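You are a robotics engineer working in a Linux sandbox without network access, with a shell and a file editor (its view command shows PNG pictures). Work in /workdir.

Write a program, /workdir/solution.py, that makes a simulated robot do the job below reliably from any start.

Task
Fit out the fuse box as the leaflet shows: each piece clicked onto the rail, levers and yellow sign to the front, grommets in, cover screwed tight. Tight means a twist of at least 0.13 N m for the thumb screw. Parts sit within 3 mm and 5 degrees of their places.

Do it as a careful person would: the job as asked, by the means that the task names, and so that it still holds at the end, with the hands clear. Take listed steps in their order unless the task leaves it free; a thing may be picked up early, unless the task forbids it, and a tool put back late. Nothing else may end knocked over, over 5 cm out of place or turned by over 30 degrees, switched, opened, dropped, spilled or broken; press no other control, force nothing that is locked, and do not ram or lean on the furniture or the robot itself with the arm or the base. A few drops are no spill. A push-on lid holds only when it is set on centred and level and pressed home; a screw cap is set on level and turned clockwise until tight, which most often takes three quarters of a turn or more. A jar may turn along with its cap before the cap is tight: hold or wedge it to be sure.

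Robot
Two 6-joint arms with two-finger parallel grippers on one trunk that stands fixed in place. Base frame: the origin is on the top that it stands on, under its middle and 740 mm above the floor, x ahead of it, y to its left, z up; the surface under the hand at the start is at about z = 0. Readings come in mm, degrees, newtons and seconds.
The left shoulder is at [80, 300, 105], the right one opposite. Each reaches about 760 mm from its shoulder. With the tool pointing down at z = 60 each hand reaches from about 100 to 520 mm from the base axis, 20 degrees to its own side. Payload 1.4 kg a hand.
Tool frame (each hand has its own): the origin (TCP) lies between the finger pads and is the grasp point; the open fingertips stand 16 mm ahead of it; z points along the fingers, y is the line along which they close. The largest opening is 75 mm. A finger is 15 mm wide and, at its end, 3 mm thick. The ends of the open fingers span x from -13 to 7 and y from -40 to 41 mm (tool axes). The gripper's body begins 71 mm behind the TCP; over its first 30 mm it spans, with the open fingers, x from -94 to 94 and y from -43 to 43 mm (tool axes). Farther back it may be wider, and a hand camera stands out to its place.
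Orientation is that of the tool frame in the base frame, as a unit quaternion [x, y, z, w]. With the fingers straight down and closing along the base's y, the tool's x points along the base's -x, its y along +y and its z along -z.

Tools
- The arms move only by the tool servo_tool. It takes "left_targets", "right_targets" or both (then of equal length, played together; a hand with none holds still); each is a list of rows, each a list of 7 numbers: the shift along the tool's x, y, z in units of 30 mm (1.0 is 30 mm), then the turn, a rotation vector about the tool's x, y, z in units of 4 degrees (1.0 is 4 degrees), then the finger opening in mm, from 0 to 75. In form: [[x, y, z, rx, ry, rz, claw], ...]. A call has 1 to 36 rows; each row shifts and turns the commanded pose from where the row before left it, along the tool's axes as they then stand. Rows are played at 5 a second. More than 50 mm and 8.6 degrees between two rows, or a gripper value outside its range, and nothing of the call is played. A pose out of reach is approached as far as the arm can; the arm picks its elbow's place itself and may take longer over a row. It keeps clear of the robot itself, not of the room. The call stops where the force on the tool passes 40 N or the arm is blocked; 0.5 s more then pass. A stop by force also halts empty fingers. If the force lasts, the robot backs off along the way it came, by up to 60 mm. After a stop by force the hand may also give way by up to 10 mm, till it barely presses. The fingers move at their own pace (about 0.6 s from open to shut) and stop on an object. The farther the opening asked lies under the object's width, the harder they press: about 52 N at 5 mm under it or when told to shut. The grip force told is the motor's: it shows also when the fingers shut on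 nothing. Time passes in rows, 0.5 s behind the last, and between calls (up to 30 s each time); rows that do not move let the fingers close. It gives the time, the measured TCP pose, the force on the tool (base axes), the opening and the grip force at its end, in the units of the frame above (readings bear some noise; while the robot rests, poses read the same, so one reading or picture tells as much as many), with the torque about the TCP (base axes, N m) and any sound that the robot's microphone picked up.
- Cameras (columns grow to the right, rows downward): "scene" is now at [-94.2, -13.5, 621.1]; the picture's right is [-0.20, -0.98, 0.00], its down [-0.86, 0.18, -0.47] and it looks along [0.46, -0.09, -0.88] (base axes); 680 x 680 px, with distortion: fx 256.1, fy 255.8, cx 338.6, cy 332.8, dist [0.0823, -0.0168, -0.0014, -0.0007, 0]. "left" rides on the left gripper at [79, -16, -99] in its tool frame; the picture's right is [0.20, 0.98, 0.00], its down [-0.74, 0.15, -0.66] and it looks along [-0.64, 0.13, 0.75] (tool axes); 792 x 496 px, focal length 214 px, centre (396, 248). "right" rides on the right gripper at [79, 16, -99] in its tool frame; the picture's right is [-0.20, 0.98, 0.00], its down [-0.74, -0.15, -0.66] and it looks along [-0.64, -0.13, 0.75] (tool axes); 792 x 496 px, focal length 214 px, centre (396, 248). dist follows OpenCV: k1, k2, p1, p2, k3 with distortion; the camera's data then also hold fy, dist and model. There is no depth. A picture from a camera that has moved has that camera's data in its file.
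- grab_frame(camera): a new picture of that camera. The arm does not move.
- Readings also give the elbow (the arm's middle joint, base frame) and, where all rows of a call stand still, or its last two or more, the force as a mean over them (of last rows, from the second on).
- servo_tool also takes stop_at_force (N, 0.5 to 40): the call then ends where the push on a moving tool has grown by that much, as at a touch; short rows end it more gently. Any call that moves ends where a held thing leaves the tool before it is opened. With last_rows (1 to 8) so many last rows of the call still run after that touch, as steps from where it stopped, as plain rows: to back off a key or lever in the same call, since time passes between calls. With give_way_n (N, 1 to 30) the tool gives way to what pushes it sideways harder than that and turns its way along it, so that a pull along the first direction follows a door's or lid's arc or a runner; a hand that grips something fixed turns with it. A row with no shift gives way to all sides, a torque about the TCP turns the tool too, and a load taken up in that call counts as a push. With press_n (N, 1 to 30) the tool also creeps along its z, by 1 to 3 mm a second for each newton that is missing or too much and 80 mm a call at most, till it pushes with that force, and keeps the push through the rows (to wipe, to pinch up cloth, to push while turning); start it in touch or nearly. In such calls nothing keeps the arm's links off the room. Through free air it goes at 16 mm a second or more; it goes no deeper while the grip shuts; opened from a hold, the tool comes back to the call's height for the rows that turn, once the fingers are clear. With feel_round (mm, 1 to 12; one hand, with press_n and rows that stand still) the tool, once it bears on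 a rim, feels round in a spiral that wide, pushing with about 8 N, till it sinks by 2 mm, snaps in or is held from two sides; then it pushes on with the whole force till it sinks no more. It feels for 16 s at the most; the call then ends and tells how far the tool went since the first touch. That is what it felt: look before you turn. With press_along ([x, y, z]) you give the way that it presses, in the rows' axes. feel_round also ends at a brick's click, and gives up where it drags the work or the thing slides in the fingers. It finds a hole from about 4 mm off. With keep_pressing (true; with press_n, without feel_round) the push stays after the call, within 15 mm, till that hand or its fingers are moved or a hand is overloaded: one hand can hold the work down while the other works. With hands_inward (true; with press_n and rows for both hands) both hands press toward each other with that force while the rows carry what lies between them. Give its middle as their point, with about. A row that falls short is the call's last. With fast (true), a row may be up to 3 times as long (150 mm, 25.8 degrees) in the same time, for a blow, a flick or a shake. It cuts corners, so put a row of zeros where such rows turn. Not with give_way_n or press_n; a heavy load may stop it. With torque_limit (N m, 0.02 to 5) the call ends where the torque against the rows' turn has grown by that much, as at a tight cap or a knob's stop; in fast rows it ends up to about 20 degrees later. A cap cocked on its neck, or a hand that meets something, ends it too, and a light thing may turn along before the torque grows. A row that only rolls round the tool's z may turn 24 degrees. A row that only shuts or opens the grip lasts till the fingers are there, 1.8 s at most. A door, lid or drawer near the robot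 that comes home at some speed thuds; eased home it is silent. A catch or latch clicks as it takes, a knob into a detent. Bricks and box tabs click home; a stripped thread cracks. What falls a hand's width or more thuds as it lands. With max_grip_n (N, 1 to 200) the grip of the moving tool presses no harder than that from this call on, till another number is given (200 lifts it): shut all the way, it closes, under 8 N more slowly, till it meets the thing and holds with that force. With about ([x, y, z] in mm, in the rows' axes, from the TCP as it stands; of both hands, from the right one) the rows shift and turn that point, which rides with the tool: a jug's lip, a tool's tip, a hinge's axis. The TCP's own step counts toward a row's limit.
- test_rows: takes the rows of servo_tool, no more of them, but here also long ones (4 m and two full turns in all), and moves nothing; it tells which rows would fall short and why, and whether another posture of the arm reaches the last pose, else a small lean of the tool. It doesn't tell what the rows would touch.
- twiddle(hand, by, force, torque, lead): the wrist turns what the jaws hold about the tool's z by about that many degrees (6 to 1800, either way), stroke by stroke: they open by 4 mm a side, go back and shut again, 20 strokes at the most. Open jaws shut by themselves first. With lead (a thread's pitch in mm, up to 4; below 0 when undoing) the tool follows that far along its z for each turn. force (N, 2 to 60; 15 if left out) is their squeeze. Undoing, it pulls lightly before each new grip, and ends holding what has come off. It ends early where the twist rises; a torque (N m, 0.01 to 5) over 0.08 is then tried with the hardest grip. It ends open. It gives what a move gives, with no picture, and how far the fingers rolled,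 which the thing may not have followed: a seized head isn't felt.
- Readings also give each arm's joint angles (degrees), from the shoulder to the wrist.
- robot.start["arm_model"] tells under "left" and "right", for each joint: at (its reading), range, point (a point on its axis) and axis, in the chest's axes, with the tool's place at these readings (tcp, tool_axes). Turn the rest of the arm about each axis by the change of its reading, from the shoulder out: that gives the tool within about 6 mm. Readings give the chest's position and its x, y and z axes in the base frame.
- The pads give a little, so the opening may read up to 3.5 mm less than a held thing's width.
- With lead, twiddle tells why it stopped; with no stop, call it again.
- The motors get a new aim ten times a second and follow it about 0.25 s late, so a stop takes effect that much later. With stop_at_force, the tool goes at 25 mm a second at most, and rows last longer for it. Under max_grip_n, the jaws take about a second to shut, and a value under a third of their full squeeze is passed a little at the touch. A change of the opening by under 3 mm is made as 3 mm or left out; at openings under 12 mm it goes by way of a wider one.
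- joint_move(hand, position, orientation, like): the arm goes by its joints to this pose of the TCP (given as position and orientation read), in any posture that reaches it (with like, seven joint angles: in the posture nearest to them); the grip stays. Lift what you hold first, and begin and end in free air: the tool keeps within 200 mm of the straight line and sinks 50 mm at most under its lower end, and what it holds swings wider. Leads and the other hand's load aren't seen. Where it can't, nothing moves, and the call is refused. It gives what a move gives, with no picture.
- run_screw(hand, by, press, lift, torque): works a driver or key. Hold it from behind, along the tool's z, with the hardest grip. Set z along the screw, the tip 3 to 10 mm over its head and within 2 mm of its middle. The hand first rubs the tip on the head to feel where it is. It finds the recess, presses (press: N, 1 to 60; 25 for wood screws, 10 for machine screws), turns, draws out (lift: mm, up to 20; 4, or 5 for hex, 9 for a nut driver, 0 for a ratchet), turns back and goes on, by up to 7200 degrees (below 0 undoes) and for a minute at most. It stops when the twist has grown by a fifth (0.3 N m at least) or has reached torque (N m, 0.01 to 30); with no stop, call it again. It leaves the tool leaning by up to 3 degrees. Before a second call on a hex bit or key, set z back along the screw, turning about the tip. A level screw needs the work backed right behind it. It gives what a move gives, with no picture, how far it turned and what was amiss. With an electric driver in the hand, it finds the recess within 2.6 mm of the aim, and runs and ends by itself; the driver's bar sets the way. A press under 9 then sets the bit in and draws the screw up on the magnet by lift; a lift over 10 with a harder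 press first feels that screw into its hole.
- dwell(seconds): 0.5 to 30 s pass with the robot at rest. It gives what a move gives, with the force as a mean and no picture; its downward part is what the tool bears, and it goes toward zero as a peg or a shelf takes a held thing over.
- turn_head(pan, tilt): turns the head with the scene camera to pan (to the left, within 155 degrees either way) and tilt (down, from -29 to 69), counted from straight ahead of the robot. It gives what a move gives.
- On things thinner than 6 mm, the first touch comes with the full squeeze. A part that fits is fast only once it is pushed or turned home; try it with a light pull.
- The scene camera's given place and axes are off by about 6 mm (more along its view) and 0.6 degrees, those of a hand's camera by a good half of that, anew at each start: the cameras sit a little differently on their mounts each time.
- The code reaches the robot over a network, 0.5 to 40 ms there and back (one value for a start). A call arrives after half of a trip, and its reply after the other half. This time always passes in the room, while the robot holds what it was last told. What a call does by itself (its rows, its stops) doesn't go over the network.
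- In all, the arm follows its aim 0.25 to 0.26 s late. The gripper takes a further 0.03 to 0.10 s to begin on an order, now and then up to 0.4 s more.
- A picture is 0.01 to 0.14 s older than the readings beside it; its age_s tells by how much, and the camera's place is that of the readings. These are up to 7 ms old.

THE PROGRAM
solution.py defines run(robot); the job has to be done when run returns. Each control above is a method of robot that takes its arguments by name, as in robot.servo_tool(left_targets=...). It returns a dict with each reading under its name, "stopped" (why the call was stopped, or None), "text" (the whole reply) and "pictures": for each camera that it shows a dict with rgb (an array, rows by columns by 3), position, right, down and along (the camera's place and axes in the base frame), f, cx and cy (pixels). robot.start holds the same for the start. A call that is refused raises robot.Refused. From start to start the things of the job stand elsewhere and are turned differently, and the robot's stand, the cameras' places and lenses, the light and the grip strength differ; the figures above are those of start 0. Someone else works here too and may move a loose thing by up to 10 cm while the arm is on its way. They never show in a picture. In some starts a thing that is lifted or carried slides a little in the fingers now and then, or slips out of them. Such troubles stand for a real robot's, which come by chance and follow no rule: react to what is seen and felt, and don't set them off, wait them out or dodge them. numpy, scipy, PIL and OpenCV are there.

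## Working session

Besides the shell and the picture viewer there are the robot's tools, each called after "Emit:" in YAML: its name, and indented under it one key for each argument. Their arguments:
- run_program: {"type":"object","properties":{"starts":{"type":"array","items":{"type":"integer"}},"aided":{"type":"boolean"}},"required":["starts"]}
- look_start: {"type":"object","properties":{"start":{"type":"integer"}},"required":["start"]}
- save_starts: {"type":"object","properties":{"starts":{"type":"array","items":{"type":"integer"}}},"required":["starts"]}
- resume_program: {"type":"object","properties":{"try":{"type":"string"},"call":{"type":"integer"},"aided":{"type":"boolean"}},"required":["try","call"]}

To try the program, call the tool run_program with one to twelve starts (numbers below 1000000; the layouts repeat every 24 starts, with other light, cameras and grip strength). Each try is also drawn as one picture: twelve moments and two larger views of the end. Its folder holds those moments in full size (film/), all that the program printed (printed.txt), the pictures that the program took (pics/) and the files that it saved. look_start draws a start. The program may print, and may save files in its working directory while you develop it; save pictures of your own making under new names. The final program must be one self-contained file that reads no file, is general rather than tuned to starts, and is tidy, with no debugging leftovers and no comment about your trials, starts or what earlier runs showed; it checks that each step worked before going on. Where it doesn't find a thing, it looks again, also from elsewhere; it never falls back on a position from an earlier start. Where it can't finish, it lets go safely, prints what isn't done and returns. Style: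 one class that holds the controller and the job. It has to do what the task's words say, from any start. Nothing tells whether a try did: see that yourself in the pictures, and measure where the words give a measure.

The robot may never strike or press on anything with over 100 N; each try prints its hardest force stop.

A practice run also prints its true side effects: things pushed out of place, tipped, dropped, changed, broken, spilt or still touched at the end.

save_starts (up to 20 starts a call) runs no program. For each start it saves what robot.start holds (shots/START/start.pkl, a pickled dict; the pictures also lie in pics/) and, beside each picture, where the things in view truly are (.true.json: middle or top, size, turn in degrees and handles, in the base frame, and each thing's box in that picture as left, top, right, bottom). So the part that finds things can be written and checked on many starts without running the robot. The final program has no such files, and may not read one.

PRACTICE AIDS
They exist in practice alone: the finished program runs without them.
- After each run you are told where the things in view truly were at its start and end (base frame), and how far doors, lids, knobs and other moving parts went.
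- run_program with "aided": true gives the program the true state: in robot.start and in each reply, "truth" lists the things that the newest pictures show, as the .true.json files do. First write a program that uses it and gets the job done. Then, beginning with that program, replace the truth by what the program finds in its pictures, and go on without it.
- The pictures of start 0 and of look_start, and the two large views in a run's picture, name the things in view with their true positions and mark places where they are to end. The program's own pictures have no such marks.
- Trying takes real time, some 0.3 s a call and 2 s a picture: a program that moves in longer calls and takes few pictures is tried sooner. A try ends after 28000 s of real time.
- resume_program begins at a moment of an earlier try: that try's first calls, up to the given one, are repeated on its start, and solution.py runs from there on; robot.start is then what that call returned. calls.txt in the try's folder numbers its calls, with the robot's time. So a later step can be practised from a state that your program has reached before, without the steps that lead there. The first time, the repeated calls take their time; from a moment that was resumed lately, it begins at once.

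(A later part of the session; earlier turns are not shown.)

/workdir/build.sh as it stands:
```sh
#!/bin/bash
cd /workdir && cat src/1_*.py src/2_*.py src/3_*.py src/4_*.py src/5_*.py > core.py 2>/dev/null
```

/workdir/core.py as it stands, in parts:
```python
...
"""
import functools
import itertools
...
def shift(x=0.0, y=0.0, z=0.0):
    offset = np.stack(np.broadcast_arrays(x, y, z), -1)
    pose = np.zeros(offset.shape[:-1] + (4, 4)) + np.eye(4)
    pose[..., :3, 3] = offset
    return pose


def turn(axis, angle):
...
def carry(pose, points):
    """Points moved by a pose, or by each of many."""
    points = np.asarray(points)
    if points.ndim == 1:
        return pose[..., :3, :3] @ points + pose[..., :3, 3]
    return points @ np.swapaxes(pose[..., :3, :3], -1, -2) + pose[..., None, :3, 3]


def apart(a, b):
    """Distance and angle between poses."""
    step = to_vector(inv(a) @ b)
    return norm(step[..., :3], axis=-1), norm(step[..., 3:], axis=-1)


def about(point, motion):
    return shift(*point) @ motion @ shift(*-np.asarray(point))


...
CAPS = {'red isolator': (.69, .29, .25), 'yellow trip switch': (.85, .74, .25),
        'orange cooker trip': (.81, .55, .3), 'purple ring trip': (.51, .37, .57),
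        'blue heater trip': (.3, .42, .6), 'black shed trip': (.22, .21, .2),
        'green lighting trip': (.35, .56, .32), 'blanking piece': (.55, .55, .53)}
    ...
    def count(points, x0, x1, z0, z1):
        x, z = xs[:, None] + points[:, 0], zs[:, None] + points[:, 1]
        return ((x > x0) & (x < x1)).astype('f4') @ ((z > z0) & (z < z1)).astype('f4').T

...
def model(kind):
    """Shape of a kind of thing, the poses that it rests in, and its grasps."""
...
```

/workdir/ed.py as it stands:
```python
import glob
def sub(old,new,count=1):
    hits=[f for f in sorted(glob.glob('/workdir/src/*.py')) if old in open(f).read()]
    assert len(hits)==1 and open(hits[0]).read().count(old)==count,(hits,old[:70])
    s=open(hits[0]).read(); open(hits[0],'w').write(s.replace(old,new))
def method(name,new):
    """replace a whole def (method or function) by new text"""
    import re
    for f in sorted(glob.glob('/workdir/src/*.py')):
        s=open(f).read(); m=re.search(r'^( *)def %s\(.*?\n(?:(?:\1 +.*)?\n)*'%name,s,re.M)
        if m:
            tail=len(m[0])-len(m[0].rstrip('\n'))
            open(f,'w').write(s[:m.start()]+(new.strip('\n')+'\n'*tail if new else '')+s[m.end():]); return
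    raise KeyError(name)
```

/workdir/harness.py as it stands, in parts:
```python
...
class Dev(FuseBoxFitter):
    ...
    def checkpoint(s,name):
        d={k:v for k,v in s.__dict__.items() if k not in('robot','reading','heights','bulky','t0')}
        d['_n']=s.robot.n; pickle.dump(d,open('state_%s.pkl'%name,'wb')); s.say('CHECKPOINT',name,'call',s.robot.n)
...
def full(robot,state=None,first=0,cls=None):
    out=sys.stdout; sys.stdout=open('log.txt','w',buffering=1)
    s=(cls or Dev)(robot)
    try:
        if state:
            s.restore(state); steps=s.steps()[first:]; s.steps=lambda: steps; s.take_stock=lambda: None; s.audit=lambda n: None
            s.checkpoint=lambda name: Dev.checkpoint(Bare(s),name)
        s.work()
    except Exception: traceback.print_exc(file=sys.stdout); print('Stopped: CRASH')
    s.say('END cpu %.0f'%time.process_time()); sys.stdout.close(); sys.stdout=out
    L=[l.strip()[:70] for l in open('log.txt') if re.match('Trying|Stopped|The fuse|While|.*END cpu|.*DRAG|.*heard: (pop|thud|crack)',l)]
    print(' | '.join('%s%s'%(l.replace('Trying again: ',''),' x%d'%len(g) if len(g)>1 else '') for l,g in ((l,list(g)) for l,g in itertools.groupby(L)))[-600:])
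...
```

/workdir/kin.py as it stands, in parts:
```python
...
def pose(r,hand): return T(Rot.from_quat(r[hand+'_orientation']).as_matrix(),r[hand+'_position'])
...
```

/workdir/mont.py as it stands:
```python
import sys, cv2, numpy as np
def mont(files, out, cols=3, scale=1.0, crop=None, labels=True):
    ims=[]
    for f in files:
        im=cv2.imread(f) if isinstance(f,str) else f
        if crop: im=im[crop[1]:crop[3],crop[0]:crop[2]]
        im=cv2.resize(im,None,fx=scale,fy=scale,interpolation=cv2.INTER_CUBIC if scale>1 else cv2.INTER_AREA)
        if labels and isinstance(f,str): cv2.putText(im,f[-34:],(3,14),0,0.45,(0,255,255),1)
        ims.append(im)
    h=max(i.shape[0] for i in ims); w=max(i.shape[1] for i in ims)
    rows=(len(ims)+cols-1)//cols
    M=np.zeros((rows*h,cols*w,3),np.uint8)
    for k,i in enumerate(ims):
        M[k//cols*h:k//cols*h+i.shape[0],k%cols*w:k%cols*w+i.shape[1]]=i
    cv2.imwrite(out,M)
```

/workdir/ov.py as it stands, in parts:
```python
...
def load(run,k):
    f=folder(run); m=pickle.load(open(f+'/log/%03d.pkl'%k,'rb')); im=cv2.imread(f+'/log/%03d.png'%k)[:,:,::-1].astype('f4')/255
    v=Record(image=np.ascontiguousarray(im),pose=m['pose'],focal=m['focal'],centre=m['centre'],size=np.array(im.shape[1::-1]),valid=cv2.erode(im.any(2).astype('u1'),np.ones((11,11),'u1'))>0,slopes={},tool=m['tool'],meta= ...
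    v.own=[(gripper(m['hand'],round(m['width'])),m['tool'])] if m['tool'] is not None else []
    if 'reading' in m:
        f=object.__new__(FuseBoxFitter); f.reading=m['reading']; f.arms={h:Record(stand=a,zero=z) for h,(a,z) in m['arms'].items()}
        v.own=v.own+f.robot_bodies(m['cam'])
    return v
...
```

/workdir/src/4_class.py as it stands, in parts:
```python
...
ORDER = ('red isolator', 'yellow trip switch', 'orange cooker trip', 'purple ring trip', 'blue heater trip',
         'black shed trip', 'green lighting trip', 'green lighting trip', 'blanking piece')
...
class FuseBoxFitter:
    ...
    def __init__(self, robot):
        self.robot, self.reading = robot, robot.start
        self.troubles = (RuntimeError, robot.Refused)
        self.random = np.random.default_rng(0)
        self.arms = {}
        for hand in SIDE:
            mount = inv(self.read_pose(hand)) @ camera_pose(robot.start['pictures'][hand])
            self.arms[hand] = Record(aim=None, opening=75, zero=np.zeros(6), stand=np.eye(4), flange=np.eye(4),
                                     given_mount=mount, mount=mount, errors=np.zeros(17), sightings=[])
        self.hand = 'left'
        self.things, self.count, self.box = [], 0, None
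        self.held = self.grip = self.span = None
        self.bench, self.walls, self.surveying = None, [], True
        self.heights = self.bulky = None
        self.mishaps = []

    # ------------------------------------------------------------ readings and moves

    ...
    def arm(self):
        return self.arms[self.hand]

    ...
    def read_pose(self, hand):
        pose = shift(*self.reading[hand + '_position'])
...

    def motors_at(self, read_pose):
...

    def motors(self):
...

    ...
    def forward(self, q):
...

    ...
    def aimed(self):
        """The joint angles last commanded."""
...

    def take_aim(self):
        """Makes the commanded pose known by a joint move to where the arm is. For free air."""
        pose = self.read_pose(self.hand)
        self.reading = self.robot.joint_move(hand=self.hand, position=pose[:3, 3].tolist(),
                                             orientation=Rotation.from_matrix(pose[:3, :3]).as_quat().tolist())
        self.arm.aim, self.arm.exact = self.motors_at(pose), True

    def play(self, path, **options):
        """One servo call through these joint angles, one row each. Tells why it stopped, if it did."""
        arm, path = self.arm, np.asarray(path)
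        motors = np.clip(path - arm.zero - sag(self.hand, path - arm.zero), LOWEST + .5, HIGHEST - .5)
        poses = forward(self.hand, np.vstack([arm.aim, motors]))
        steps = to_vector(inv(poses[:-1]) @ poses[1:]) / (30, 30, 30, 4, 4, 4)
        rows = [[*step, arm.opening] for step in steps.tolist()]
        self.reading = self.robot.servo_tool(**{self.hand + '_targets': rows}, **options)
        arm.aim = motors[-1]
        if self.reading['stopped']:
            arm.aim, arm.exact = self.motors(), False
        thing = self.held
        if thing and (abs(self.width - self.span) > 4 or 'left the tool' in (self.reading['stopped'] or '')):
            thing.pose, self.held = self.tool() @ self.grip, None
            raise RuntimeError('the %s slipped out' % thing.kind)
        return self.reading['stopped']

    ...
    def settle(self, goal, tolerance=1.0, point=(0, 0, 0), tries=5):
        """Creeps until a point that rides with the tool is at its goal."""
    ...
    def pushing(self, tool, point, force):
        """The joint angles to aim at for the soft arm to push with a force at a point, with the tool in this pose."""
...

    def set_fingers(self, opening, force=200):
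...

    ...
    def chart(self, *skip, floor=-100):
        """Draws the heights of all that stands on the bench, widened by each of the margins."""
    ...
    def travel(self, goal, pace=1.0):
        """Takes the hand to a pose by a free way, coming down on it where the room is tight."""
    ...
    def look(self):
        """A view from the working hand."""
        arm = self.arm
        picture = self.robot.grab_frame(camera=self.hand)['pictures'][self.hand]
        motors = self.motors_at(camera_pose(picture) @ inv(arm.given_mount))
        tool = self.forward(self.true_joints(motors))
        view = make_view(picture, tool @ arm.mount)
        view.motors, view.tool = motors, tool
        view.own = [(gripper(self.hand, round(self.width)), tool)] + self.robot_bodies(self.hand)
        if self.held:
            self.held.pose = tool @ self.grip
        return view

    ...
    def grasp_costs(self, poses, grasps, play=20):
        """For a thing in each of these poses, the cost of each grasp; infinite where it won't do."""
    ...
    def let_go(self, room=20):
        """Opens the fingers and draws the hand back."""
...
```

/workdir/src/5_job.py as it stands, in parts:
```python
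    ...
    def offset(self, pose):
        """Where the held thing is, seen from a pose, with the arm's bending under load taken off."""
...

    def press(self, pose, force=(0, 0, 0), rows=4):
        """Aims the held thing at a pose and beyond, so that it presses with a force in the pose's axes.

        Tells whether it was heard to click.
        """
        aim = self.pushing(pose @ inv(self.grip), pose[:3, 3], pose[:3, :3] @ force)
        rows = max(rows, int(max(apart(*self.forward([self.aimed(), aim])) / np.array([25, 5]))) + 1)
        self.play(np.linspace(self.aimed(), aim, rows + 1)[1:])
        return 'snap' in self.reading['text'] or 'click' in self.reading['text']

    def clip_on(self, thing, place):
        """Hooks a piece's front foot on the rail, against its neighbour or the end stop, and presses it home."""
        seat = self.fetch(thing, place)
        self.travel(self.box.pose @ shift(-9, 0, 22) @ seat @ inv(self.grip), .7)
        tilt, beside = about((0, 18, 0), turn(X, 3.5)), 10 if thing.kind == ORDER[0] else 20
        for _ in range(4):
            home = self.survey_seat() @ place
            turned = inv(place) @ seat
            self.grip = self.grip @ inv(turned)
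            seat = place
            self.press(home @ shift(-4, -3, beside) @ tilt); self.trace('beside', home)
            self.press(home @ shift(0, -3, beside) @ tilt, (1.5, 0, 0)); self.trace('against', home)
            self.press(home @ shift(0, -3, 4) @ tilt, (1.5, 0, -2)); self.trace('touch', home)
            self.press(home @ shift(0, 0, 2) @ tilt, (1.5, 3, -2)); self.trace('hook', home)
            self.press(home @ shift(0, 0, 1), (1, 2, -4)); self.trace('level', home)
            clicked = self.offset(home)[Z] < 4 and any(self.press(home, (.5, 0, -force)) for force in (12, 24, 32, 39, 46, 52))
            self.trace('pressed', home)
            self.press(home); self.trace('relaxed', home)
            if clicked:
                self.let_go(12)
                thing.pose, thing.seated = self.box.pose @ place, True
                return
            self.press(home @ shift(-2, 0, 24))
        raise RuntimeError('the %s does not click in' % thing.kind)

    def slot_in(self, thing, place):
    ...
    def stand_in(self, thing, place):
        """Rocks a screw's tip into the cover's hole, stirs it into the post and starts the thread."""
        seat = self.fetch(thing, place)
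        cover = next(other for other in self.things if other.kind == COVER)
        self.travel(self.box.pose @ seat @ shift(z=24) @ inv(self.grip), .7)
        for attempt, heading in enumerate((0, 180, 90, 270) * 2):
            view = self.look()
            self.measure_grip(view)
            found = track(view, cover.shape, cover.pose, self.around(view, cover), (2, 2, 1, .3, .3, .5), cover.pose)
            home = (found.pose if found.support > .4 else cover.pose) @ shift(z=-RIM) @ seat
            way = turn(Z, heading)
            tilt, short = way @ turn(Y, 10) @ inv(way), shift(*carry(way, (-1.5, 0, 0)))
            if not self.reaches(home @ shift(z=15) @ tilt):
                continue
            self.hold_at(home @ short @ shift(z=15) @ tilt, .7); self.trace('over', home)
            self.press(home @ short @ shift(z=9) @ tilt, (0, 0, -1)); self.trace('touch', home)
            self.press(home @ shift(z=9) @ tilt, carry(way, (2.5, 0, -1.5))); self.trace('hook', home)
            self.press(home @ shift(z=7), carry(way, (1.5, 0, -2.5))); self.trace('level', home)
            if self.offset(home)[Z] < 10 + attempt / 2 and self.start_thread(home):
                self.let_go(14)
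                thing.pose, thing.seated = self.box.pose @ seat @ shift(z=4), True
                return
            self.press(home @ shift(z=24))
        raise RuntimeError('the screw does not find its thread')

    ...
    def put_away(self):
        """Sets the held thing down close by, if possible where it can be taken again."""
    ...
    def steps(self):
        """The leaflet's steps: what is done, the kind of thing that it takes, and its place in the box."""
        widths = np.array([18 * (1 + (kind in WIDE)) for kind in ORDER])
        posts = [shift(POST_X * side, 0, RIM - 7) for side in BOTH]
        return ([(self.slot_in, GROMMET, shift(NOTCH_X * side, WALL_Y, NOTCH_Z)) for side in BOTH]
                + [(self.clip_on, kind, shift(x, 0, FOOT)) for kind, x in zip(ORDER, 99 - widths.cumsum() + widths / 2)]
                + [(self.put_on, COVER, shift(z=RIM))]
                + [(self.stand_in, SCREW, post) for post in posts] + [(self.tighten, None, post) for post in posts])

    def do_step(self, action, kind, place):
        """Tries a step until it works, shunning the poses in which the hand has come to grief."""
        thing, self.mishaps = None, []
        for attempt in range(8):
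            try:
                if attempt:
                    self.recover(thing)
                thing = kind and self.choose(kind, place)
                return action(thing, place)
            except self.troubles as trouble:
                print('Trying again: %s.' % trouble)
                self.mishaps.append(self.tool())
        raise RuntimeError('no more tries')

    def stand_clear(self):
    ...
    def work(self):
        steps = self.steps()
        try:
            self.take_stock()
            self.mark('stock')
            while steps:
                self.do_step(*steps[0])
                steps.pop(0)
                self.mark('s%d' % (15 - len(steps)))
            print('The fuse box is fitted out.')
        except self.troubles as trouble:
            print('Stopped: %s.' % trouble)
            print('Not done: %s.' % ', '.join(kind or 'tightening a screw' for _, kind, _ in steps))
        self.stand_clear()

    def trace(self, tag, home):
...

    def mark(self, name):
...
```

```bash
cd /workdir && ./build.sh && sed -n 338,372p runs/035_start12/log.txt | cut -c1-150; echo ...; sed -n 405,428p runs/035_start12/log.txt | cut -c1-150
```

```text
561 t891 relaxed [-1.7 -2.1  0.3 -1.1  0.7  0. ] lag [ 0.5 -0.6 -0.5] F [-1.9, -0.3, -2.3] w 44.4
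563 t894 CHECKPOINT s6 call 563
563 t894 plan black shed trip left cost 16.4 lean -44 w 45 [139.1 656.7   0. ] ypr[-65.3   0.    0. ] 2.3s
565 t901 #91 see black shed trip False 0.78 moved [ 0.  0.  0.  0.  0. -0.] facing 37.8 TRUE [171.0, 803.0, 35.0] y-143 t0 err [ 7.1 -2.  -0.1]
Trying again: the black shed trip is not where it was.
565 t901 RECOVER black shed trip held False w 65.2 tool [151.1 776.2  95.4]
566 t901   truth [([171.0, 803.0, 35.0], -143.0, 0)]
569 t907 #93 id [161.1 823. ] 132 -> black shed trip | blac 0.74/169/0.62/1.0 cabl 0.66/66/0.55/0.4 thum 0.60/32/0.05/0.7
569 t907 plan black shed trip left cost 16.2 lean -44 w 45 [149.6 703.9   0. ] ypr[-74.5   0.    0. ] 3.0s
571 t915 #94 see black shed trip True 0.78 moved [ 1.3 -0.5  2.7 -0.1 -0.3 -0.2] facing 2.4 TRUE [171.0, 803.0, 35.0] y-143 t0 err [ 4.1 -2.5  2.6]
582 t930 #95 grip 0.85 n193 [-1.2  0.2 -0.8 -0.  -0.1 -0. ] w 44.4
590 t938 #96 see black shed trip False 0.79 moved [0. 0. 0. 0. 0. 0.] facing 2.4 TRUE [147.0, 707.0, 35.0] y-75 t0 err [ 4.3 -1.6  3.3]
Trying again: the black shed trip did not stay as it was set down.
590 t938 RECOVER black shed trip held False w 64.4 tool [163.  670.8  92.9]
591 t938   truth [([147.0, 707.0, 35.0], -75.0, 0)]
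594 t943 #98 id [170.8 730.6] 245 -> black shed trip | red  0.43/155/0.38/1.0 blac 0.82/221/0.78/1.0 cabl 0.41/99/0.51/0.6 thum 0.53/39/0.36/0.2
594 t943 plan black shed trip left cost 4.4 lean 12 w 45 final 0.1s
596 t947 #99 see black shed trip True 0.85 moved [ 0.8  0.8  1.8 -0.1  0.2 -0.3] facing 5.9 TRUE [147.0, 707.0, 35.0] y-75 t0 err [ 6.3 -2.   1.7]
606 t962 #100 grip 0.61 n101 [-2.   0.3 -0.6  0.   1.1 -0. ] w 44.4
606 t962 #100 box 0.95 n183 [-0.4  0.3  0.   0.1  0.2 -0.1]
607 t965 beside [-3.3 -2.2 17.4  2.7 -0.2  0.1] lag [-1.8  0.5  1.2] F [1.8, 0.8, 1.7] w 44.4
608 t966 against [-0.8 -1.1 17.7  2.9  0.1 -0.1] lag [-3.9 -7.2  0.7] F [-0.9, 4.7, -1.5] w 44.4
609 t968 touch [-2.  -0.9  3.7  3.1  0.4 -0.1] lag [-5.8 -8.2 -3.4] F [1.9, 2.1, 3.7] w 44.4
610 t969 hook [-1.4 -2.6  2.2  2.4  0.3 -0. ] lag [22.6 -5.   2.4] F [-5.4, 3.4, 2.7] w 44.4
   [611] heard: pop
611 t970 level [-0.8 -2.3  1.6 -1.1  0.4  0. ] lag [13.  -3.4 -2.3] F [-4.9, 2.7, 5.0] w 44.4
   [614] heard: snap, snap
614 t974 pressed [-0.9 -6.  -3.3 -2.   0.3 -0. ] lag [-27.5  -7.9 -26.6] F [-4.0, 3.4, 24.2] w 44.4
615 t976 relaxed [-1.5 -2.2  0.5 -1.   0.6 -0. ] lag [ 0.7 -0.4 -0.6] F [-0.6, 2.1, 1.5] w 44.4
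617 t979 CHECKPOINT s7 call 617
617 t979 plan green lighting trip left cost 17.4 lean -56 w 45 [306.1 576.7   0. ] ypr[167.7   0.    0. ] 2.6s
617 t979 plan green lighting trip left cost 31.4 lean -105 w 45 [245.  518.    8.7] ypr[158.7  90. ] 2.1s
617 t979 plan green lighting trip left cost 17.3 lean -56 w 45 [315.  617.4   0. ] ypr[-174.1    0.     0. ] 2.8s
619 t988 #101 see green lighting trip True 0.92 moved [0.7 0.8 3.1 0.3 0.1 0. ] facing 16.7 TRUE [388.0, 666.0, 9.0] y165 t90 err [ 3.7 -1.   0.5]
619 t988 #101 see blanking piece True 0.97 moved [-0.9 -1.  -2.2  0.3 -0.3 -0.1] facing 0.0 TRUE [367.0, 556.0, 9.0] y-3 t90 err [ 4.3 -1.3 -0.2]
...
Trying again: the green lighting trip did not stay as it was set down.
708 t1127 RECOVER green lighting trip held False w 64.4 tool [238.2 560.2  83.9]
709 t1127   truth [([270.0, 580.0, 35.0], -157.0, 0), ([235.0, 354.0, 55.0], -90.0, 0)]
712 t1133 #115 see blanking piece True 0.99 moved [ 1.   1.   1.3 -0.2 -0.2  0.2] facing 0.0 TRUE [367.0, 556.0, 9.0] y-3 t90 err [ 6.  -1.9  0. ]
712 t1133 #115 id [287.6 566. ] 232 -> green lighting trip | gree 0.77/218/0.70/1.0 thum 0.49/28/-0.04/0.2
712 t1133 plan green lighting trip left cost 4.2 lean 12 w 45 final 0.0s
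714 t1139 #116 see green lighting trip True 0.84 moved [ 0.9 -0.7  0.7 -0.1 -0.2  0.1] facing 15.7 TRUE [270.0, 580.0, 35.0] y-157 t0 err [ 5.3 -1.4  
714 t1139 #116 see blanking piece True 0.99 moved [ 0.7 -0.3 -1.5  0.4  0.2 -0.1] facing 0.0 TRUE [367.0, 556.0, 9.0] y-3 t90 err [ 4.5 -1.3  0.9]
725 t1154 #117 grip 0.70 n132 [-0.6  0.3 -0.8 -0.1  0.4  0.1] w 44.4
725 t1154 #117 box 0.98 n167 [-0.4  0.2 -0.1  0.   0.2 -0. ]
726 t1156 beside [-5.4 -0.6 17.4  2.9  0.4  0.3] lag [-3.2 -0.6  1.2] F [1.7, 0.1, -0.3] w 44.4
727 t1158 against [-1.3 -0.9 18.   3.   0.3  0.2] lag [-5.1 -8.2  0. ] F [0.3, 1.9, -2.1] w 44.4
728 t1159 touch [-1.6 -1.3  1.9  3.   0.5  0.2] lag [-6.5 -9.  -2.1] F [0.5, 2.0, 1.1] w 44.4
729 t1160 hook [-1.7 -2.8  1.6  2.4  0.6  0.3] lag [19.9 -4.1  2.2] F [-4.0, 4.8, 4.7] w 44.4
730 t1162 level [-1.5 -2.2  1.6 -0.6  0.8  0.2] lag [11.7 -3.4 -2.6] F [-5.5, 2.4, 6.1] w 44.4
   [732] heard: snap, pop
732 t1164 pressed [-0.5 -3.  -1.7 -1.3  0.1  0.1] lag [-22.5 -10.7 -22.4] F [-1.9, 0.5, 20.2] w 44.4
733 t1166 relaxed [-1.4 -2.1  0.4 -0.9  0.7  0.2] lag [ 0.6 -0.3 -0.5] F [-3.8, 4.5, 1.3] w 44.4
   [734] heard: snap
735 t1169 CHECKPOINT s9 call 735
735 t1169 plan blanking piece left cost 30.1 lean -105 w 45 [341.3 593.3   8.7] ypr[159.  90.] 1.5s
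737 t1175 #118 see blanking piece True 1.00 moved [ 0.5 -0.1  0.2 -0.1 -0.   0. ] facing 0.0 TRUE [367.0, 556.0, 9.0] y-3 t90 err [ 4.7 -1.3  0.2]
748 t1192 #119 grip 0.61 n133 [-0.9 -0.1 -0.5  0.2 -0.1 -0.6] w 44.1
756 t1201 #120 see blanking piece True 0.98 moved [-3.8  1.  -1.3  1.6  0.3  0.9] facing 0.0 TRUE [312.0, 611.0, 9.0] y163 t90 err [ 5.3 -3.5  0.9]
```

```bash
cd /workdir && for d in runs/03[0-5]_start*; do [ -f $d/log.txt ] && echo "$d $(grep -E 'heard|CHECKPOINT s' $d/log.txt | sed -E 's/.*heard: //; s/.*CHECKPOINT (s[0-9]+).*/|/' | tr '\n' ' ' | sed 's/snap/S/g; s/, /,/g')"; done; python - <<'EOF'
import pickle,glob
m=pickle.load(open('/workdir/runs/035_start12/log/101.pkl','rb')); print(list(m['reading']))
EOF
cat runs/035_start12/calls.txt | sed -n 611,614p | cut -c1-300
```

```text
runs/034_start10 
runs/034_start12 74 t202 CHECKPOINT stock call 74 | | S | S | S | S | S | S | S | 
runs/034_start13 79 t254 CHECKPOINT stock call 79 | | S | S | S | S | S | S | S | S | pop S S | | | 
runs/034_start2 77 t231 CHECKPOINT stock call 77 | | S | S | S | S | S | S | 
runs/034_start20 76 t255 CHECKPOINT stock call 76 | | S | S | S | S | S | S | S | 
runs/034_start3 76 t290 CHECKPOINT stock call 76 | | S | S | S | S | S | S | S | S | S | | | | | | 
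runs/034_start4 77 t238 CHECKPOINT stock call 77 | | 
runs/034_start5 
runs/034_start6 
runs/034_start7 77 t231 CHECKPOINT stock call 77 | | S | S | S | S | S | S | S | S | S | | | | | | 
runs/035_start10 89 t341 CHECKPOINT stock call 89 
runs/035_start12 49 t134 CHECKPOINT stock call 49 | | S | S | S | S | S | pop S,S | S | S,pop S | S | | thud,thud,thud,thud 
runs/035_start13 51 t146 CHECKPOINT stock call 51 | | S | S | S | S | S | S | S | S | S | | | 
runs/035_start15 53 t154 CHECKPOINT stock call 53 | | S | S | S | S | S | S | S | S | S | | | | | | 
runs/035_start19 48 t127 CHECKPOINT stock call 48 | | S | S | S | S | S | 
runs/035_start2 47 t117 CHECKPOINT stock call 47 | | S | S | S | S | S | S | S | 
runs/035_start20 55 t160 CHECKPOINT stock call 55 | | S | S | S | S | S | S | S | S | S | | 
runs/035_start4 48 t125 CHECKPOINT stock call 48 | | S | S | S | S | S | S | S | S | S | | | | | | 
runs/035_start5 48 t120 CHECKPOINT stock call 48 | | S | S | 
runs/035_start6 50 t149 CHECKPOINT stock call 50 | | S | S | S | S | S | S | S | S | S | | | | | | 
['stopped', 'clock', 'left_position', 'left_orientation', 'left_ft_force', 'left_wrist_torque', 'left_width', 'left_gripper_force', 'left_joint angles', 'left_elbow', 'right_position', 'right_orientation', 'right_ft_force', 'right_wrist_torque', 'right_width', 'right_gripper_force', 'right_joint angles', 'right_elbow', "left joints allow a turn about the tool's z of", 'chest position', 'chest axes', 'head pan, tilt']
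611 970.4 s servo_tool
612 971.7 s servo_tool
613 973.0 s servo_tool
614 974.4 s servo_tool
```

```bash
cd /workdir && python - <<'EOF'
from ed import *
sub("""        arm.aim = motors[-1]
        if self.reading['stopped']:""","""        arm.aim = motors[-1]
        self.snaps += self.heard('snap') - self.heard('pop')
        if self.reading['stopped']:""")
sub("""    def take_aim(self):
        \"\"\"Makes the commanded pose known by a joint move to where the arm is. For free air.\"\"\"
""","""    def heard(self, sound):
        return self.reading['text'].partition('heard:')[2].partition('\\n')[0].count(sound)

    def take_aim(self):
        \"\"\"Makes the commanded pose known by a joint move to where the arm is. For free air.\"\"\"
""")
sub("        self.mishaps = []\n\n","        self.mishaps, self.snaps = [], 0\n\n")
method('press','''
    def press(self, pose, force=(0, 0, 0), rows=4):
        """Aims the held thing at a pose and beyond, so that it presses with a force in the pose's axes."""
        aim = self.pushing(pose @ inv(self.grip), pose[:3, 3], pose[:3, :3] @ force)
        rows = max(rows, int(max(apart(*self.forward([self.aimed(), aim])) / np.array([25, 5]))) + 1)
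        self.play(np.linspace(self.aimed(), aim, rows + 1)[1:])

    def snap_in(self, home):
        """Presses the held piece down, harder and harder. Tells whether it was heard to snap in."""
        before = self.snaps
        for force in (12, 24, 32, 39, 46, 52):
            if self.snaps <= before:
                self.press(home, (.5, 0, -force))
        self.trace('pressed', home)
        self.press(home); self.trace('relaxed', home)
        return self.snaps > before

    def leave(self, pose, room=12):
        """Lets go of a thing that is in its place."""
        thing = self.held
        thing.seated = True
        try:
            self.let_go(room)
        finally:
            thing.pose = pose
''')
sub("""            clicked = self.offset(home)[Z] < 4 and any(self.press(home, (.5, 0, -force)) for force in (12, 24, 32, 39, 46, 52))
            self.trace('pressed', home)
            self.press(home); self.trace('relaxed', home)
            if clicked:
                self.let_go(12)
                thing.pose, thing.seated = self.box.pose @ place, True
                return
            self.press(home @ shift(-2, 0, 24))
        raise RuntimeError('the %s does not click in' % thing.kind)
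""","""            if self.snaps > before or self.offset(home)[Z] < 4 and self.snap_in(home):
                return self.leave(self.box.pose @ place)
            self.press(home @ shift(-2, 0, 24))
        raise RuntimeError('the %s does not click in' % thing.kind)

    def secure(self, *_):
        \"\"\"Presses the pieces down again if one was heard to pop off the rail and not to snap back.\"\"\"
        pieces = [thing for thing in self.things if thing.kind in CAPS and thing.seated]
        for piece in sorted(pieces, key=lambda piece: carry(inv(self.box.pose), piece.pose[:3, 3])[X]):
            if self.snaps >= len(pieces):
                return
            self.chart(*pieces)
            grasps = [grasp for grasp in model(piece.kind).grasps if grasp.seats]
            grasp = grasps[self.grasp_costs(piece.pose[None], grasps, 12).argmin()]
            self.arm.opening = grasp.width + 12
            self.travel(piece.pose @ grasp.pose)
            self.settle(piece.pose @ grasp.pose, tries=2)
            self.set_fingers(0)
            self.held, self.grip, self.span = piece, inv(grasp.pose), self.width
            self.snap_in(piece.pose)
            self.leave(piece.pose)
        if self.snaps < len(pieces):
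            print('A piece may not be clicked in.')
""")
sub("""        tilt, beside = about((0, 18, 0), turn(X, 3.5)), 10 if thing.kind == ORDER[0] else 20
""","""        tilt, beside = about((0, 18, 0), turn(X, 3.5)), 10 if thing.kind == ORDER[0] else 20
        before = self.snaps
""")
sub("""                    self.let_go(12)
                    thing.pose, thing.seated = self.box.pose @ seat, True
                    return
""","""                    return self.leave(self.box.pose @ seat)
""")
sub("""                self.let_go(12)
                thing.pose, thing.seated = self.box.pose @ place, True
                return
            self.press(home @ shift(z=32))""","""                return self.leave(self.box.pose @ place)
            self.press(home @ shift(z=32))""")
sub("""                self.let_go(14)
                thing.pose, thing.seated = self.box.pose @ seat @ shift(z=4), True
                return
""","""                return self.leave(self.box.pose @ seat @ shift(z=4), 14)
""")
sub("""                + [(self.put_on, COVER, shift(z=RIM))]""","""                + [(self.secure, None, None), (self.put_on, COVER, shift(z=RIM))]""")
sub("""        if self.held:
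            return self.put_away()""","""        if self.held:
            return self.leave(self.held.pose) if self.held.seated else self.put_away()""")
sub("""            except self.troubles as trouble:
                print('Trying again: %s.' % trouble)
""","""            except self.troubles as trouble:
                if thing and thing.seated:
                    return
                print('Trying again: %s.' % trouble)
""")
sub("self.mark('s%d' % (15 - len(steps)))","self.mark('s%d' % (16 - len(steps)))")
EOF
grep -n "heard" runs/035_start12/log.txt | head -3; grep -n "def take_aim" -A8 src/4_class.py; grep -n "exact" src/*.py
```

```text
215:   [314] heard: snap
239:   [359] heard: snap
285:   [451] heard: snap
102:    def take_aim(self):
103-        """Makes the commanded pose known by a joint move to where the arm is. For free air."""
104-        pose = self.read_pose(self.hand)
105-        self.reading = self.robot.joint_move(hand=self.hand, position=pose[:3, 3].tolist(),
106-                                             orientation=Rotation.from_matrix(pose[:3, :3]).as_quat().tolist())
107-        self.arm.aim, self.arm.exact = self.motors_at(pose), True
108-
109-    def play(self, path, **options):
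110-        """One servo call through these joint angles, one row each. Tells why it stopped, if it did."""
src/4_class.py:107:        self.arm.aim, self.arm.exact = self.motors_at(pose), True
src/4_class.py:120:            arm.aim, arm.exact = self.motors(), False
src/4_class.py:314:        if not self.arm.exact:
src/4_class.py:325:            self.arm.exact = False
```

```bash
cd /workdir && python - <<'EOF'
from ed import *
method('heard','')
sub("""        self.snaps += self.heard('snap') - self.heard('pop')
""","""        sounds = self.reading['text'].partition('heard:')[2].partition('\\n')[0]
        self.snaps, self.pops = self.snaps + sounds.count('snap'), self.pops + sounds.count('pop')
""")
sub("self.mishaps, self.snaps = [], 0","self.mishaps, self.snaps, self.pops = [], 0, 0")
method('take_aim','''
    def take_aim(self):
        """Makes the commanded pose known by a joint move to where the arm is. For free air."""
        pose = self.read_pose(self.hand)
        self.arm.aim = self.motors_at(pose)
        with contextlib.suppress(self.robot.Refused):
            self.reading = self.robot.joint_move(hand=self.hand, position=pose[:3, 3].tolist(),
                                                 orientation=Rotation.from_matrix(pose[:3, :3]).as_quat().tolist())
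            self.arm.exact = True
''')
sub("import functools","import contextlib\nimport functools")
sub("Record(aim=None, opening=75,","Record(aim=None, exact=False, opening=75,")
method('snap_in','''
    def snap_in(self, home, count):
        """Presses the held piece, harder and harder, until so many pieces are on the rail. Tells whether it snapped."""
        before = self.snaps
        for force in (12, 24, 32, 39, 46, 52):
            if self.snaps - self.pops < count:
                self.press(home, (.5, 0, -force))
        self.trace('pressed', home)
        self.press(home); self.trace('relaxed', home)
        return self.snaps > before or self.snaps - self.pops >= count

    def on_rail(self):
        return [thing for thing in self.things if thing.kind in CAPS and thing.seated]
''')
sub("        before = self.snaps\n        for _ in range(4):","        for _ in range(4):")
sub("if self.snaps > before or self.offset(home)[Z] < 4 and self.snap_in(home):","if self.offset(home)[Z] < 4 and self.snap_in(home, len(self.on_rail()) + 1):")
sub("        pieces = [thing for thing in self.things if thing.kind in CAPS and thing.seated]\n","        pieces = self.on_rail()\n")
sub("            if self.snaps >= len(pieces):","            if self.snaps - self.pops >= len(pieces):")
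sub("        if self.snaps < len(pieces):","        if self.snaps - self.pops < len(pieces):")
sub("self.snap_in(piece.pose)","self.snap_in(piece.pose, len(pieces))")
EOF
./build.sh; cat t_plan.py; time python t_plan.py 0 1 2 3 4 5 6 7 8 9 10 11 > /tmp/p1.txt 2>&1 & 
cd /workdir; sleep 1; time python t_plan.py 12 13 14 15 16 17 18 19 20 21 22 23 > /tmp/p2.txt 2>&1; wait; cut -c1-260 /tmp/p1.txt /tmp/p2.txt
```

```text
from harness import *
def world(n):
    seen={}
    for c in ('scene','left','right'):
        for t in json.load(open('/workdir/shots/%d/pics/000_%s.true.json'%(n,c)))['things']: seen[tuple(t['centre'])]=t
    T=list(seen.values()); st=pickle.load(open('shots/%d/start.pkl'%n,'rb'))
    s=FuseBoxFitter(Record(start=st)); s.surveying=False
    L=[t for t in T if t['name']=='leaflet'][0]; S=[t for t in T if t['name']=='thumb screw']; up=[t for t in S if t['tilt']<45]
    up=up or [dict(yaw=-90,centre=(220,-90,0))]*2
    yaw=up[0]['yaw']; c=np.mean([t['centre'] for t in up],0)*(1,1,0)
    H=shift(*c)@turn(Z,yaw)
    if len(up)==1: H=H@shift(27 if abs(up[0]['centre'][1]-(-63 if up[0]['centre'][0]>200 else -113))<10 else -27)
    s.box=s.add(BOX,shift(285,-350)@turn(Z,-90) if n==5 else H@shift(-440,65)); s.add(HOLDER,H)
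    for t in T: s.add(KIND[t['name']],true_pose(t))
    s.hand=min(SIDE,key=lambda h:norm(BASE[h]-s.box.pose[:3,3])); o=[h for h in SIDE if h!=s.hand][0]
    p=forward(o,np.r_[60*SIDE[o],FOLDED]); s.reading=dict(st,**{o+'_position':p[:3,3],o+'_orientation':Rotation.from_matrix(p[:3,:3]).as_quat()})
    s.bench=Record(pose=np.eye(4),reach=np.array([700,1085,100,400]) if s.hand=='left' else np.array([900,400,100,1000]))
    return s
if __name__=='__main__':
  for n in map(int,sys.argv[1:]):
    s=world(n); out=[]
    for action,kind,place in s.steps()[:14]:
        P=[(s.plan(t,s.box.pose@place),t) for t in s.loose(kind)]; p,t=min(P,key=lambda x:x[0].cost)
        if np.isfinite(p.cost): out.append('%d'%p.cost)
        else:
            try:
                w,tool=s.plan_drag(t); t.pose=shift(*w)@t.pose; out.append('[%s drag %d,%d lean %d -> %.0f]'%(kind[:5],*w[:2],np.degrees(np.arccos(-tool[2,2])),s.plan(t,s.box.pose@place).cost))
            except RuntimeError as e: out.append('[%s %d,%d STUCK]'%(kind[:5],*t.pose[:2,3]))
        t.pose,t.seated=s.box.pose@place,True
    print(n,s.box.pose[:2,3].round(),' '.join(out),flush=True)
Traceback (most recent call last):
  File "/workdir/t_plan.py", line 21, in <module>
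    s=world(n); out=[]
  File "/workdir/t_plan.py", line 7, in world
    s=FuseBoxFitter(Record(start=st)); s.surveying=False
  File "/workdir/core.py", line 841, in __init__
    self.troubles = (RuntimeError, robot.Refused)
                                   ^^^^^^^^^^^^^
AttributeError: 'types.SimpleNamespace' object has no attribute 'Refused'
Traceback (most recent call last):
  File "/workdir/t_plan.py", line 21, in <module>
    s=world(n); out=[]
  File "/workdir/t_plan.py", line 7, in world
    s=FuseBoxFitter(Record(start=st)); s.surveying=False
  File "/workdir/core.py", line 841, in __init__
    self.troubles = (RuntimeError, robot.Refused)
                                   ^^^^^^^^^^^^^
AttributeError: 'types.SimpleNamespace' object has no attribute 'Refused'
real	0m1.083s
user	0m0.526s
sys	0m0.167s

real	0m0.569s
user	0m0.987s
sys	0m0.248s
```

```bash
cd /workdir && sed -i 's/Record(start=st)/Record(start=st,Refused=KeyError)/; s/in s.steps()\[:14\]/in [x for x in s.steps() if x[1]]/' t_plan.py && cat off.py | head -20; (python t_plan.py 0 1 2 3 4 5 6 7 8 9 10 11 > /tmp/p1.txt 2>&1 &  python t_plan.py 12 13 14 15 16 17 18 19 20 21 22 23 > /tmp/p2.txt 2>&1; wait); cut -c1-260 /tmp/p1.txt /tmp/p2.txt
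```

```text
from harness import *
from ov import folder,load,draw,bodies
from mont import mont
def offline(run,state=None,k=None):
    f=folder(run); S=sorted(glob.glob(f+'/state_*.pkl'),key=os.path.getmtime)
    s=object.__new__(FuseBoxFitter); s.__dict__.update(pickle.load(open(f+'/state_%s.pkl'%state if state else S[-1],'rb')))
    k=k or s.k; m=pickle.load(open(f+'/log/%03d.pkl'%k,'rb')); s.reading=m['reading']
    for t in s.things:
        if t.kind!=UNKNOWN: t.shape=model(t.kind).shape
    return s
def why(s,thing,pose=None):
    s.chart(thing); G=model(thing.kind).grasps
    for p in symmetries(thing.kind,levelled(thing.kind,thing.pose if pose is None else pose))[:2]:
      for g in G:
        t=p@g.pose
        if t[2,2]>-.3: continue
        q,sl=s.inverse(t); qb,sb=s.inverse(t@shift(z=-24))
        if sl>-3: print('  w%d lean %4d down %.2f slack %.1f back %.1f room %.1f %.1f'%(g.width,g.lean,t[2,2],sl,sb,*s.clearance(np.array([q,qb]),round(g.width)+9)),q.round())
def why2(s,thing,top=6):
    s.chart(thing); G=model(thing.kind).grasps; R=[]
0 [ 378. -187.] [cable drag -42,42 lean 52 -> 19] [cable drag -35,0 lean 60 -> inf] 31 [yello 5,156 STUCK] 4 33 33 [black 160,-251 STUCK] 27 30 31 4 11 11
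1 [285. 350.] 3 3 28 31 30 31 16 16 17 17 4 3 5 5
2 [285. 350.] 3 4 15 18 30 20 33 17 [green drag -125,-33 lean 40 -> 32] [green drag -30,17 lean 27 -> 25] 4 4 5 5
3 [285. 350.] 4 3 15 19 30 29 30 17 17 33 33 3 5 5
4 [285. 350.] 3 3 [red i drag -77,-45 lean 40 -> 31] 26 34 16 5 16 30 32 16 3 5 5
5 [ 285. -350.] 3 3 33 29 31 33 30 17 17 17 30 4 6 10
6 [285. 350.] 3 3 18 16 34 29 32 29 19 33 17 4 5 5
7 [285. 350.] 3 3 16 32 17 29 17 29 32 33 33 4 5 5
8 [285. 350.] 3 18 31 30 16 29 35 30 17 30 4 4 5 5
9 [285. 350.] 3 18 28 26 16 17 17 19 33 34 30 3 5 5
10 [235. 300.] 3 3 27 29 31 17 31 29 21 [green drag 0,130 lean 0 -> 33] 32 4 5 11
11 [285. 350.] 3 3 23 [yello drag -51,-30 lean 48 -> 17] 34 32 29 17 17 32 16 3 5 5
12 [235. 300.] 3 4 16 16 30 30 17 16 17 31 30 4 11 [thumb drag 0,60 lean 0 -> 12]
13 [285. 350.] 3 3 28 31 17 17 17 17 16 31 32 4 5 [thumb drag -24,24 lean 0 -> 12]
14 [285. 350.] 3 4 27 27 30 17 17 29 32 32 33 3 5 5
15 [285. 350.] 3 3 28 15 32 31 17 29 29 29 17 3 5 39
16 [285. 350.] 4 4 28 27 16 30 42 5 17 33 33 4 5 5
17 [235. 300.] 3 3 27 3 17 18 16 32 30 33 17 4 5 11
18 [285. 350.] 3 3 31 27 20 31 30 31 29 31 4 3 5 31
19 [285. 350.] 3 3 27 [yello drag -65,-112 lean 44 -> 16] [orang drag -30,-17 lean 44 -> 18] 17 33 17 16 31 4 3 5 5
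20 [285. 350.] 3 4 29 28 29 29 30 31 32 [green drag -65,-112 lean 44 -> 31] 32 4 32 35
21 [285. 350.] 3 3 30 30 17 17 29 31 17 18 33 3 5 5
22 [285. 350.] 3 4 27 30 17 17 18 33 16 29 [blank drag -65,-112 lean 48 -> 31] 3 5 5
23 [285. 350.] 3 4 27 17 4 18 32 18 20 31 32 3 5 36
```

```bash
cd /workdir && cat > solution.py <<'EOF'
import sys; sys.path.insert(0,'/workdir')
from harness import *
def run(robot): full(robot)
EOF
cp solution.py dev_solution.py; sed -i "s/s=object.__new__(FuseBoxFitter); /s=object.__new__(FuseBoxFitter); s.mishaps=[]; /" off.py; sed -i "s/not in('robot','reading','heights','bulky','t0')/not in('robot','reading','heights','bulky','t0','troubles')/" harness.py
```

```text
(no output)
```

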